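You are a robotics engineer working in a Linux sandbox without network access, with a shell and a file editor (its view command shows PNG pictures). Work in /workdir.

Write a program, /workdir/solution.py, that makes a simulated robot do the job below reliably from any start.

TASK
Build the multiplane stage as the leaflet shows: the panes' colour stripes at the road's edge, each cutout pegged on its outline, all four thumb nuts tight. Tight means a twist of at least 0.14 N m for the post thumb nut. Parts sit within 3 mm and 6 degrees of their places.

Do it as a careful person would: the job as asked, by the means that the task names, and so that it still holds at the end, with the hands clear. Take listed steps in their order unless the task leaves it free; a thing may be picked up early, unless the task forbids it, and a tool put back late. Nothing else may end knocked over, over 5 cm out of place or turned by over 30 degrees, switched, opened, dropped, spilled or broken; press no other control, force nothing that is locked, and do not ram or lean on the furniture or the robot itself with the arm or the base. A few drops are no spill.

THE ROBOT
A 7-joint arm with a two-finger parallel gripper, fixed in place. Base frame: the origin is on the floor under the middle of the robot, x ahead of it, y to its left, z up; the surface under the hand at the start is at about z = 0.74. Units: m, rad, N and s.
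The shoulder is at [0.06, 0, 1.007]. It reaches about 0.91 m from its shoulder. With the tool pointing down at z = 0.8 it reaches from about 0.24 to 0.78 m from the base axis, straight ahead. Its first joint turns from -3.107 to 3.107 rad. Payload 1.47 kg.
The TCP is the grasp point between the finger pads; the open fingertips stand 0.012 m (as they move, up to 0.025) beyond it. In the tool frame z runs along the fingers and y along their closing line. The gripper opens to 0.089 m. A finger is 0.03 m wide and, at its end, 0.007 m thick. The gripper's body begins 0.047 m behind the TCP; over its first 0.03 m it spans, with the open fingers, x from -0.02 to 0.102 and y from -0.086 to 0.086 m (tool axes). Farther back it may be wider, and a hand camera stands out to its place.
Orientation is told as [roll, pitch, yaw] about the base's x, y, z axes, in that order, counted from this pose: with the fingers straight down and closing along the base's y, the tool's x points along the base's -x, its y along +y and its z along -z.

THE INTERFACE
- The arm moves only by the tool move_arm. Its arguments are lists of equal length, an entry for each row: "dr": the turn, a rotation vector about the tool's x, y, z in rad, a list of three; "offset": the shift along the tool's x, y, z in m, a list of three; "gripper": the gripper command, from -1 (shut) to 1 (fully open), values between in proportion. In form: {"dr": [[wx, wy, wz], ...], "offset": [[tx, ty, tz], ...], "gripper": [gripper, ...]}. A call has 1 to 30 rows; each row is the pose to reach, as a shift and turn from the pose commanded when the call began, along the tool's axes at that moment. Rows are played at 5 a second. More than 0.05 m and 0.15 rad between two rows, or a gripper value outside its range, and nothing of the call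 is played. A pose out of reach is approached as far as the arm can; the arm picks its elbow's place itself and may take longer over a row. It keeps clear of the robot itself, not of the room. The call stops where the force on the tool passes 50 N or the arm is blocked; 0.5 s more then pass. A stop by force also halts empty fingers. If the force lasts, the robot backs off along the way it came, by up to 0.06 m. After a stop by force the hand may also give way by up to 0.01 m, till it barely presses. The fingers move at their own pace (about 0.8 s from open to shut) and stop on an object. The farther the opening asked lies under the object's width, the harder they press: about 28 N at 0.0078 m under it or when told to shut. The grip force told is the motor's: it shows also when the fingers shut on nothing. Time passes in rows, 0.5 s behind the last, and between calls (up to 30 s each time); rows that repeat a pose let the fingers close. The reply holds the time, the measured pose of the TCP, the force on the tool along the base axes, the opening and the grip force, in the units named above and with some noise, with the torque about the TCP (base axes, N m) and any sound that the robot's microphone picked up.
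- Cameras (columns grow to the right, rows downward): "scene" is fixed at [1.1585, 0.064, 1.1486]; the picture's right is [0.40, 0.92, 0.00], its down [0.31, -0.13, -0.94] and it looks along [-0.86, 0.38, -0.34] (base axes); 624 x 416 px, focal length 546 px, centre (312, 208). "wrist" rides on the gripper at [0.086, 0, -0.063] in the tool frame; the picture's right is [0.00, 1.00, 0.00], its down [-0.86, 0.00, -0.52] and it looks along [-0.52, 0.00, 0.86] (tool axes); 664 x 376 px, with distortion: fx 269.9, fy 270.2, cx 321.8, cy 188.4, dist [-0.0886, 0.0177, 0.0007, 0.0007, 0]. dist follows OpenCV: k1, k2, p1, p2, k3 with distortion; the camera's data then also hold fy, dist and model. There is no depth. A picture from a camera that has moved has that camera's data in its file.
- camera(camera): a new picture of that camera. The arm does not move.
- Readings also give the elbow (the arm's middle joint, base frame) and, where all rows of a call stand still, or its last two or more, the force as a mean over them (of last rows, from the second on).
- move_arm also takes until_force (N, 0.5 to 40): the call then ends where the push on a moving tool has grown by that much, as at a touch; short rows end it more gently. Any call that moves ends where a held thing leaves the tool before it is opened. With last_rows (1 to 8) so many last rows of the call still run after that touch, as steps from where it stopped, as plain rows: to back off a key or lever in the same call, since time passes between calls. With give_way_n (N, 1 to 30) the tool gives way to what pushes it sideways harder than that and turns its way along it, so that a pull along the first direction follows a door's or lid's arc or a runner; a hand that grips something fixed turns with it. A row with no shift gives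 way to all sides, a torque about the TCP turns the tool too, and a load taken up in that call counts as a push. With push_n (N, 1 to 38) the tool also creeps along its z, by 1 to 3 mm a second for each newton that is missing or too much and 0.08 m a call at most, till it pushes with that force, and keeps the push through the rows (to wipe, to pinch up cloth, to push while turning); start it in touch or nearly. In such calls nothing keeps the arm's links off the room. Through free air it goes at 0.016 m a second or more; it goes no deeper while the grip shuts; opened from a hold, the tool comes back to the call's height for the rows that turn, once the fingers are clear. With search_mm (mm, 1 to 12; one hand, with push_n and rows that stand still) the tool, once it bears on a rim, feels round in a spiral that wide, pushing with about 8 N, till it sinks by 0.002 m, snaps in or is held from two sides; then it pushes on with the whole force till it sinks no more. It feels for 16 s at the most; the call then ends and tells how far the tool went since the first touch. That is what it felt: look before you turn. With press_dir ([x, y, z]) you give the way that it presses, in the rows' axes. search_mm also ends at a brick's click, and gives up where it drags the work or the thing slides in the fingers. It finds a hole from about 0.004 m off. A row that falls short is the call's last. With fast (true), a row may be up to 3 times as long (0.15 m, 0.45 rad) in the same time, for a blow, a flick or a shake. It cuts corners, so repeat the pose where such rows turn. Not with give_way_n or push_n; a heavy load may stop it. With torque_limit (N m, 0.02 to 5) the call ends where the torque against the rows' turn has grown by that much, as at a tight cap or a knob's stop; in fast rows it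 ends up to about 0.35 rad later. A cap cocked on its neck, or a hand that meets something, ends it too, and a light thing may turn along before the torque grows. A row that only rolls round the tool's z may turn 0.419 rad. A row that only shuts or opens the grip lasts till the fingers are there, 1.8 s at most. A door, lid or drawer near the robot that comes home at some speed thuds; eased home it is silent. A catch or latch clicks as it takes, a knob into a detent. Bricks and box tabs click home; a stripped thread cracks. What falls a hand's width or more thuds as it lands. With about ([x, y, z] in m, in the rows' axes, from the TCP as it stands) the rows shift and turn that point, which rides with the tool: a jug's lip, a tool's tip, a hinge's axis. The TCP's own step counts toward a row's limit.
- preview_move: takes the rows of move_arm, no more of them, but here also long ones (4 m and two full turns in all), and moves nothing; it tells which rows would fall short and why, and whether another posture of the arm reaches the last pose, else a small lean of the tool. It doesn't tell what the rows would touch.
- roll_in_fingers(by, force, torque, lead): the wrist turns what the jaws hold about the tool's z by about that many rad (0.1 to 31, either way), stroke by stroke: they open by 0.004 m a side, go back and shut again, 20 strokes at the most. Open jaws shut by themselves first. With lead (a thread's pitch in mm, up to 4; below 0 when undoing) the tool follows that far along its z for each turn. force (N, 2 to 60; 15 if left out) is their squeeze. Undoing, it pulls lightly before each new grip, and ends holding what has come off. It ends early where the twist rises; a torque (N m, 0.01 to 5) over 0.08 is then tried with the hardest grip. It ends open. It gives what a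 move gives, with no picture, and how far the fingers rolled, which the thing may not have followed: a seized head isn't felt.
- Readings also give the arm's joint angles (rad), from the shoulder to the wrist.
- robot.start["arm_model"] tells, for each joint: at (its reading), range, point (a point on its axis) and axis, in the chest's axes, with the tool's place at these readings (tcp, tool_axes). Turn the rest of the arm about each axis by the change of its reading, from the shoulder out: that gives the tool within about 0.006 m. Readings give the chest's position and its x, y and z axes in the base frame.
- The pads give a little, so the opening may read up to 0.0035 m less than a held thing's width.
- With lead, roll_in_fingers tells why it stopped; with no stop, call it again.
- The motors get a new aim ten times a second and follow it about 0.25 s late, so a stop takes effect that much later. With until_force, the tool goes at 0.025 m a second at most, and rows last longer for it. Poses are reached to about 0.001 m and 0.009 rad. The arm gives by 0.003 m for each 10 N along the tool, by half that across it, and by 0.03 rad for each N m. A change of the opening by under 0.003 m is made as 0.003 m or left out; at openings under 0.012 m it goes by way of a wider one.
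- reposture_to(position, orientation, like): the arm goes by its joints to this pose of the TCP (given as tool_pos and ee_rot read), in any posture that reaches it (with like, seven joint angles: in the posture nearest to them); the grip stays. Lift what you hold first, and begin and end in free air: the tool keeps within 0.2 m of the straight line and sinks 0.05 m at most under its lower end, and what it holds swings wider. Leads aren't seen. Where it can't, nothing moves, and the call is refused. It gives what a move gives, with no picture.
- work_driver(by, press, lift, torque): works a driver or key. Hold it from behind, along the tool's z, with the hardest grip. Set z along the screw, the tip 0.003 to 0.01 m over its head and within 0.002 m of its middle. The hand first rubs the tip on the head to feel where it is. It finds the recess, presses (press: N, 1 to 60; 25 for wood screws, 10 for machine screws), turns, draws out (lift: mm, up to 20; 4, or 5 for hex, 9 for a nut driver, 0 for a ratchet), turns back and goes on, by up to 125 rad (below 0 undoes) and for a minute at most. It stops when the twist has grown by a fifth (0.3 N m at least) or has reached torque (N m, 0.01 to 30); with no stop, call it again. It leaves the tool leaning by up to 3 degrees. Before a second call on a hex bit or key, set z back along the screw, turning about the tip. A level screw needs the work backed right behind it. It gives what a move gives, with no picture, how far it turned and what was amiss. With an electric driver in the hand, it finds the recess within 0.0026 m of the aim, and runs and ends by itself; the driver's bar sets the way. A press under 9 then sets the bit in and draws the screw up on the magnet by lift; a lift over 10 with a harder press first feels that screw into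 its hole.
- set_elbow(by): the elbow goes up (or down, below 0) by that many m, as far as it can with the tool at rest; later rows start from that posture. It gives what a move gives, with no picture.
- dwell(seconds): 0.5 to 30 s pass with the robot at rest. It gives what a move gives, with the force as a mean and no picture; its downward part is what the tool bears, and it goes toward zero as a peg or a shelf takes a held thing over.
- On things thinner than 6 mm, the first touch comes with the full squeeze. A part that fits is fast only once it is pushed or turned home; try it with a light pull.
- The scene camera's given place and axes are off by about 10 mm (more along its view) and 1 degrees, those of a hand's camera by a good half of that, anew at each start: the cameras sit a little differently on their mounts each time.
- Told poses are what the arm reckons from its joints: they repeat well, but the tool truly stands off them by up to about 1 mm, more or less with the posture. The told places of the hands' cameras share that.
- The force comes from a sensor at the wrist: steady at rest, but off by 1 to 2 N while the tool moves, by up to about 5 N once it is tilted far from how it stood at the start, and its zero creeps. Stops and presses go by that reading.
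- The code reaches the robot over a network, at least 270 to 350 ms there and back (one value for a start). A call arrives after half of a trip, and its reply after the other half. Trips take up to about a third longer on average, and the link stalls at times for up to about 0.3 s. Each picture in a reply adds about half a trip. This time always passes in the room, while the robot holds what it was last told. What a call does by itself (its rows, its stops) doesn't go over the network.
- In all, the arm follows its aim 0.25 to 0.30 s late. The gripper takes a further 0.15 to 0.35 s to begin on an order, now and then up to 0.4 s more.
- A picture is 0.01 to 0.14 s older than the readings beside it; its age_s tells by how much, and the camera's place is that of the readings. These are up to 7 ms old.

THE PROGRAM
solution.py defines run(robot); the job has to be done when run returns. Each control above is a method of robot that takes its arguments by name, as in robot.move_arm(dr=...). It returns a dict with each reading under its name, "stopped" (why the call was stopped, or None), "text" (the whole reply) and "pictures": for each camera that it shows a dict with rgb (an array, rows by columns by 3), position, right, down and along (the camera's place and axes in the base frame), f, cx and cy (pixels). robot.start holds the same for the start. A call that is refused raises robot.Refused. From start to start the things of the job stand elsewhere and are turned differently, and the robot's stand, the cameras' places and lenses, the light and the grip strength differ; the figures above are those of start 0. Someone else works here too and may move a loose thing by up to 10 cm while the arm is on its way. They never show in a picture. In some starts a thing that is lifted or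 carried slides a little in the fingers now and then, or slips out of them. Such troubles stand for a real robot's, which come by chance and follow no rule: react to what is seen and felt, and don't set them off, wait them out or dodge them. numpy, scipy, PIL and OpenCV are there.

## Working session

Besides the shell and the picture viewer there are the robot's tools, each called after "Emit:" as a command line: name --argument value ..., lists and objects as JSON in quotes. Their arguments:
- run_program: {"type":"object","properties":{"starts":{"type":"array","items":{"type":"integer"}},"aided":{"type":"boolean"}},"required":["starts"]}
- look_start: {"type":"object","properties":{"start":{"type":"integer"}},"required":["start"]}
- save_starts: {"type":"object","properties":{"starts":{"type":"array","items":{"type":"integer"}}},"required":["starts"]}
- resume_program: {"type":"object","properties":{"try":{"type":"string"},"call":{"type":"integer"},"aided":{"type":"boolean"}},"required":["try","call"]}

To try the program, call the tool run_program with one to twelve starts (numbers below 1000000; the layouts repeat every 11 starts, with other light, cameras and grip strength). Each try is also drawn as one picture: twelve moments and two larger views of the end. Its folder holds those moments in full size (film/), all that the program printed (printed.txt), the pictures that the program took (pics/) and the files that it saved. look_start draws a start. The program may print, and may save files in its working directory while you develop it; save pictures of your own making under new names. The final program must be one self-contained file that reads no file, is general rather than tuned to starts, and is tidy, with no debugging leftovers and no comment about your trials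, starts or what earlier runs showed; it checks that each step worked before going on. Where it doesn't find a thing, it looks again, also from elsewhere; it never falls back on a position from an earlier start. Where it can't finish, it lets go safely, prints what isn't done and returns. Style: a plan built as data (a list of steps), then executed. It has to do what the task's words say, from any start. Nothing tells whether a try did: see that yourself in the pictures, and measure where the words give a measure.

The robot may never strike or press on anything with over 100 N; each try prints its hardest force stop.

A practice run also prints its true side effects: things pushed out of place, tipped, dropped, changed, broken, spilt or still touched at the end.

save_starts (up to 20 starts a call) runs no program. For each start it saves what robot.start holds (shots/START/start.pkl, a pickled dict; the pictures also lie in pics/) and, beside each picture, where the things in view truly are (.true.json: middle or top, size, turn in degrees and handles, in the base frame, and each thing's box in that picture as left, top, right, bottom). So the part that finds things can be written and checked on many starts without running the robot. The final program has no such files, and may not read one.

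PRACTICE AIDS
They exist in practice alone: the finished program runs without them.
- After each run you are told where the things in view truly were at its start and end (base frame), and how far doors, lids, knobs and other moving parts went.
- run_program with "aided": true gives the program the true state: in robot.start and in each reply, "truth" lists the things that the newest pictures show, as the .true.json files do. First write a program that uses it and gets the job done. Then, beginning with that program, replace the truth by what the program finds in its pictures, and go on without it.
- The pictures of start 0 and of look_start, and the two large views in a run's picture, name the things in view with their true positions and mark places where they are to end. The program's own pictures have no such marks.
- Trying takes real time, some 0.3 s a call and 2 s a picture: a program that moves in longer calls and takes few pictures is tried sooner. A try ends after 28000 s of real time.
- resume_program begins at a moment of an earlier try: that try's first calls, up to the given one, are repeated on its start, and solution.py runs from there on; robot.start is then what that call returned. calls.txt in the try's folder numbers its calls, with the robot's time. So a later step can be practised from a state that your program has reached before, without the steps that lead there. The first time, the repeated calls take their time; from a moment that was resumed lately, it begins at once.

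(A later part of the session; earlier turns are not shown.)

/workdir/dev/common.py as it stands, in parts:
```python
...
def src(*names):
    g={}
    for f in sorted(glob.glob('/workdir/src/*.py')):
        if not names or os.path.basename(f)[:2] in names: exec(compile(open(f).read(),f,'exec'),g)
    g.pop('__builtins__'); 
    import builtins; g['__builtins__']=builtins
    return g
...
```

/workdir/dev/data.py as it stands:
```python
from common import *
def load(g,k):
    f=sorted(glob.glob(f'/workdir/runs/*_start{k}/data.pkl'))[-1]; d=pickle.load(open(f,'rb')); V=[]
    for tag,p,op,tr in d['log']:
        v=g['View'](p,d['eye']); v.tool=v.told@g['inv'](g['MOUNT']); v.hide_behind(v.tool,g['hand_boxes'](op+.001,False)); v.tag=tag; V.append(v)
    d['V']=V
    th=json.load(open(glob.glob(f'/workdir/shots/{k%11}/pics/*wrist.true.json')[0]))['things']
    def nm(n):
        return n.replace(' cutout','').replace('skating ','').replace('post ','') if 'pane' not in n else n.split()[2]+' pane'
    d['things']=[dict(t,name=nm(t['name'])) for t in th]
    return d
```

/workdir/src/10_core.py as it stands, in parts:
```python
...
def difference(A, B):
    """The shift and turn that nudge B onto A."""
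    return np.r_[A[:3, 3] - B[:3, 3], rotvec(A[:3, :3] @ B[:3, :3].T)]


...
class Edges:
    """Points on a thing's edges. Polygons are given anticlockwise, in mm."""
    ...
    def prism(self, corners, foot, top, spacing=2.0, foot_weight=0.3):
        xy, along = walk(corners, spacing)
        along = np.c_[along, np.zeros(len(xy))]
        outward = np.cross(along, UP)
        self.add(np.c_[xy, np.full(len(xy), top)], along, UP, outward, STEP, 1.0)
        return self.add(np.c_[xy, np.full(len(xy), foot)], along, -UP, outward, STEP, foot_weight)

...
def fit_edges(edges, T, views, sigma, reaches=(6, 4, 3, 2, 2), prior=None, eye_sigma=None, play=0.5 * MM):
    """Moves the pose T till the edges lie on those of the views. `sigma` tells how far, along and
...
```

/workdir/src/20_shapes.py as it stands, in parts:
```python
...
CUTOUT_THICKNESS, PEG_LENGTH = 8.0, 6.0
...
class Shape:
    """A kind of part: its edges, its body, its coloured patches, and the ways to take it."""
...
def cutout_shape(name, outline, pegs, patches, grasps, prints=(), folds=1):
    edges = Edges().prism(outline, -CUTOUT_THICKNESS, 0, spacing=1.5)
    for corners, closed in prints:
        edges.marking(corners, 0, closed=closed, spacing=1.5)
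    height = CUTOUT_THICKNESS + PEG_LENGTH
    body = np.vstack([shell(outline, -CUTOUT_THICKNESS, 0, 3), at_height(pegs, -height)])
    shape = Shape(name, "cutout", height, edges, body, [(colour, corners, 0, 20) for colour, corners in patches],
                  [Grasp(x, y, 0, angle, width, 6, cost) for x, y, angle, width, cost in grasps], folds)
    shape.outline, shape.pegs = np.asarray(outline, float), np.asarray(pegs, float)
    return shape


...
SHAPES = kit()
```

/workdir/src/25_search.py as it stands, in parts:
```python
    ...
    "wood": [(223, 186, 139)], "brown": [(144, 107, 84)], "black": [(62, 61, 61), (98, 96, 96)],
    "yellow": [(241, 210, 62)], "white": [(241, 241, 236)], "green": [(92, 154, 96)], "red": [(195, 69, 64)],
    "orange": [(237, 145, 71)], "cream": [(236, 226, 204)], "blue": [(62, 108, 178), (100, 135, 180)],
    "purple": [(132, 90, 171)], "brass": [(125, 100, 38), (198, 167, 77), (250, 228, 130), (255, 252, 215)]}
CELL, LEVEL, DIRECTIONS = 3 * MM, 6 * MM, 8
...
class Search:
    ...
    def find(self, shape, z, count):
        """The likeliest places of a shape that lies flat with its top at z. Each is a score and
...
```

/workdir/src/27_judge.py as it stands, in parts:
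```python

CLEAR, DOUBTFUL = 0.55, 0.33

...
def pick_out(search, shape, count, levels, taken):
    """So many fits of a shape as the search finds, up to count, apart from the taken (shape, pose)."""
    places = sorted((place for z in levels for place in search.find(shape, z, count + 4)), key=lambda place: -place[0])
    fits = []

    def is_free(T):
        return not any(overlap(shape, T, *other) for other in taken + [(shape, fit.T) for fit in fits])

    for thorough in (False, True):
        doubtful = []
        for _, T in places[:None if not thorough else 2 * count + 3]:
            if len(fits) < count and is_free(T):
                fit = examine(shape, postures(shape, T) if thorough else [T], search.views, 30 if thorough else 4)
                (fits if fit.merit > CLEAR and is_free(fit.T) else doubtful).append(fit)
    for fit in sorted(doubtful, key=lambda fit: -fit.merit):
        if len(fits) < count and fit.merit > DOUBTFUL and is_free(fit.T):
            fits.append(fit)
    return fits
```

View /workdir/tmp/a.png

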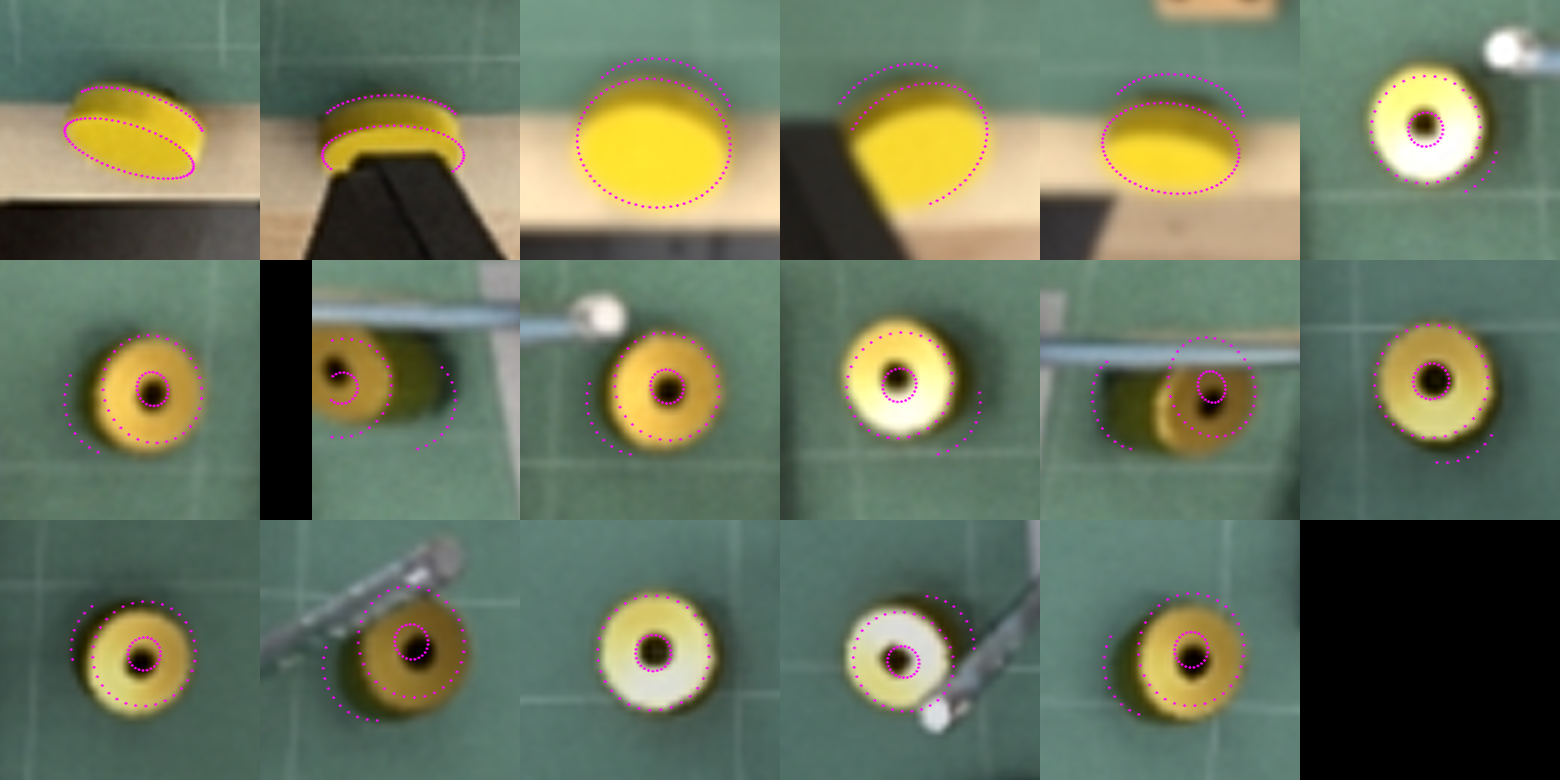

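```bash
cd /workdir/dev; python3 - <<'E'
from data import *
g=src(); globals().update(g)
base=SHAPES['base']
for k in (27,31,24,30):
    d=load(g,k); S=d['S']; V=d['V'][1:] if d['V'][0].tag!='first' else d['V']
    def rep():
        o=[]
        for v in V:
            f=fit_edges(base.edges,S,[v],[.003,.003,1e-5,1e-5,1e-5,1e-5],(4,3,2,2))
            if f.count>150: o.append('%s(%.1f,%.1f|%.2f)'%(v.tag[0],*(difference(f.T,S)[:2]*1000),f.score))
        print(k,' '.join(o))
    rep(); e0=d['eye'].copy()
    f=fit_edges(base.edges,S,V,[.02,.02,.003,.001,.001,.1],(4,3,2,2,2),eye_sigma=[.006]*3+[.012]*3); S=f.T
    print('   ',f.score,S[:3,3],difference(d['eye'],e0)*1000); rep()
    print('   ages',[p.get('age_s') for _,p,_,_ in d['log']])
E
```

```text
27 f(-0.0,-0.1|0.81) c(-0.0,-0.1|0.79) c(0.1,0.1|0.78) c(-0.1,-0.1|0.79) c(0.0,0.1|0.79) s(-0.8,0.1|0.80) s(-0.8,-2.1|0.78) s(0.5,-2.7|0.86) s(1.0,-0.3|0.93) s(0.7,1.6|0.90) s(-0.9,2.3|0.79)
    0.8203084553484192 [0.3511 0.5192 0.759 ] [-0.4971 -0.5516  0.1222 -2.1802  3.5782 -8.2971]
27 f(0.2,-0.2|0.81) c(0.0,-0.1|0.80) c(0.0,0.1|0.79) c(-0.1,-0.1|0.80) c(0.1,0.1|0.79) s(-0.4,0.1|0.80) s(0.1,0.1|0.79) s(-0.1,-0.2|0.86) s(0.2,0.0|0.93) s(0.1,-0.1|0.91) s(-0.1,-0.1|0.80)
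   ages [0.14, 0.14, 0.139, 0.136, 0.108, 0.131, 0.113, 0.12, 0.116, 0.11, 0.114, 0.13]
31 f(-0.0,-0.0|0.83) c(-0.2,-0.2|0.77) c(0.2,0.2|0.84) c(0.0,-0.2|0.88) c(-0.0,0.1|0.80) s(-0.4,-0.1|0.81) s(-0.3,-2.4|0.80) s(1.5,-2.8|0.89) s(1.6,-0.3|0.93) s(1.1,1.6|0.91)
    0.8361871431996919 [0.3508 0.5702 0.7584] [-0.4044  0.0272  0.1635  0.4906  3.2591 -9.84  ]
31 f(-0.0,-0.1|0.83) c(-0.2,-0.1|0.77) c(0.1,0.3|0.83) c(-0.1,-0.3|0.87) c(-0.1,-0.0|0.79) s(-0.1,-0.1|0.81) s(0.2,0.2|0.80) s(0.5,0.1|0.90) s(0.3,0.1|0.93) s(-0.0,-0.2|0.91)
   ages [0.027, 0.035, 0.037, 0.028, 0.033, 0.027, 0.038, 0.056, 0.04, 0.035, 0.049, 0.05]
24 f(0.1,0.0|0.83) c(-0.1,0.0|0.80) c(0.2,-0.0|0.77) c(0.0,-0.1|0.86) c(-0.1,0.0|0.80) s(0.4,0.0|0.82) s(1.6,2.6|0.74) s(0.2,3.4|0.84) s(-1.2,0.3|0.92) s(-0.8,-2.3|0.84)
    0.8349333700563375 [0.4497 0.5198 0.7587] [ 1.1989  0.1787  0.31    0.7801 -6.5533 10.0531]
24 f(0.0,0.3|0.83) c(-0.0,0.0|0.80) c(0.1,-0.1|0.77) c(0.2,-0.2|0.86) c(-0.1,0.1|0.81) s(-0.1,0.1|0.83) s(0.1,-0.0|0.81) s(0.2,0.1|0.91) s(-0.1,-0.2|0.92) s(-0.2,-0.1|0.87)
   ages [0.016, 0.034, 0.043, 0.028, 0.031, 0.046, 0.023, 0.033, 0.016, 0.029, 0.035, 0.025]
30 f(0.0,0.0|0.82) c(-0.1,-0.0|0.79) c(0.0,0.0|0.79) c(0.0,0.1|0.85) c(0.0,-0.1|0.79) s(-0.1,-0.4|0.81) s(0.5,-1.5|0.76) s(1.5,-0.3|0.88) s(0.4,0.1|0.93) s(-0.5,-0.1|0.90) s(-0.4,-1.0|0.78)
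    0.8304626306396873 [ 0.471  -0.2999  0.7587] [ 0.7517  0.2571 -0.1033  0.659  -3.5974  2.2584]
30 f(0.1,0.2|0.82) c(-0.1,0.0|0.79) c(-0.1,0.0|0.79) c(-0.0,0.1|0.84) c(-0.1,-0.2|0.79) s(-0.2,-0.1|0.80) s(-0.2,-0.4|0.80) s(0.3,0.3|0.90) s(0.1,-0.0|0.93) s(-0.0,0.1|0.91) s(0.1,0.0|0.80)
   ages [0.091, 0.098, 0.091, 0.098, 0.101, 0.081, 0.099, 0.1, 0.084, 0.078, 0.087, 0.103]
```

```bash
cd /workdir
python3 - <<'E'
s=open('dev/data.py').read()
s=s.replace("    d['V']=V\n","    d['V']=V\n    d['S']=g['fit_edges'](g['SHAPES']['base'].edges,d['S'],V,[.02,.02,.003,.001,.001,.1],(4,3,2,2,2),eye_sigma=[.006]*3+[.012]*3).T\n")
open('dev/data.py','w').write(s)
s=open('src/25_search.py').read()
s=s.replace('"yellow": [(241, 210, 62)]','"yellow": [(245, 215, 62), (200, 170, 38)]').replace('"red": [(195, 69, 64)]','"red": [(195, 69, 64), (160, 42, 40)]')
s=s.replace('"brass": [(125, 100, 38), (198, 167, 77), (250, 228, 130), (255, 252, 215)]','"brass": [(125, 100, 38), (198, 160, 68), (240, 222, 125), (245, 243, 210)]')
open('src/25_search.py','w').write(s)
s=open('src/27_judge.py').read()
s=s.replace("CLEAR, DOUBTFUL = 0.55, 0.33","CLEAR, DOUBTFUL = 0.6, 0.36")
s=s.replace("search.find(shape, z, count + 4)","search.find(shape, z, count + 6)").replace("places[:None if not thorough else 2 * count + 3]","places[:None if not thorough else 2 * count + 6]")
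open('src/27_judge.py','w').write(s)
s=open('src/20_shapes.py').read()
s=s.replace("Edges().prism(outline, -CUTOUT_THICKNESS, 0, spacing=1.5)","Edges().prism(outline, -CUTOUT_THICKNESS, 0, spacing=1.5, foot_weight=0.7)")
s=s.replace("""    shape = Shape(name, "cutout", height, edges, body, [(colour, corners, 0, 20) for colour, corners in patches],""","""    shape = Shape(name, "cutout", height, edges, body, [(colour, corners, 0, 20) for colour, corners in patches],""")
open('src/20_shapes.py','w').write(s)
E
cd dev; (OMP_NUM_THREADS=1 python3 t_sur.py 22 23 24 25 26 27 > ../tmp/o1 &  OMP_NUM_THREADS=1 python3 t_sur.py 28 29 30 31 32 > ../tmp/o2; wait); cat ../tmp/o1 ../tmp/o2
```

```text
22 4 blue :70 green:66 purpl:72 tall :82,85 mediu:74,75 low r:76,69 cat:86 house:69 ramp:87 cloud:92 tree:72 sun:82 thumb:68,69,67,66
23 7 blue :70 green:62 purpl:71 tall :70,62 mediu:72,71 low r:66,65 cat:70 house:66 ramp:66 cloud:77 tree:70 sun:79 thumb:60,65,59,54
24 7 blue :74 green:67 purpl:68 tall :81,79 mediu:80,75 low r:72,66 cat:83 house:62 ramp:85 cloud:89 tree:77 sun:77 thumb:67,62,67,69
25 40 blue :62 green:58 purpl:62 tall :65,61 mediu:61,60 low r:56,56 cat:73 house:50 ramp:76 cloud:73 tree:70 sun:65 thumb:57,56,55,55
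26 4 blue :72 green:65 purpl:73 tall :80,71 mediu:77,80 low r:71,65 cat:83 house:69 ramp:90 cloud:93 tree:78 sun:69 thumb:68,71,70,69
27 17 blue :72 green:55 purpl:71 tall :73,71 mediu:68,75 low r:65,62 cat:78 house:64 ramp:85 cloud:78 tree:72 sun:74 thumb:63,61,60,58
28 35 blue :68 green:53 purpl:69 tall :72,73 mediu:65,65 low r:52,52 cat:78 house:57 ramp:89 cloud:81 tree:65 sun:67 thumb:63,63,63,57
29 15 blue :71 green:66 purpl:72 tall :70,67 mediu:75,73 low r:69,59 cat:78 house:61 ramp:86 cloud:84 tree:75 sun:60 thumb:67,64,68,62
30 4 blue :70 green:66 purpl:65 tall :79,62 mediu:72,69 low r:64,65 cat:87 house:66 ramp:88 cloud:88 tree:66 sun:88 thumb:69,63,65,67
31 6 blue :72 green:62 purpl:69 tall :80,68 mediu:68,70 low r:72,63 cat:83 house:66 ramp:85 cloud:91 tree:72 sun:78 thumb:71,72,67,67
32 6 blue :75 green:65 purpl:73 tall :78,75 mediu:80,78 low r:61,67 cat:79 house:65 ramp:89 cloud:90 tree:76 sun:77 thumb:67,64,69,68
```

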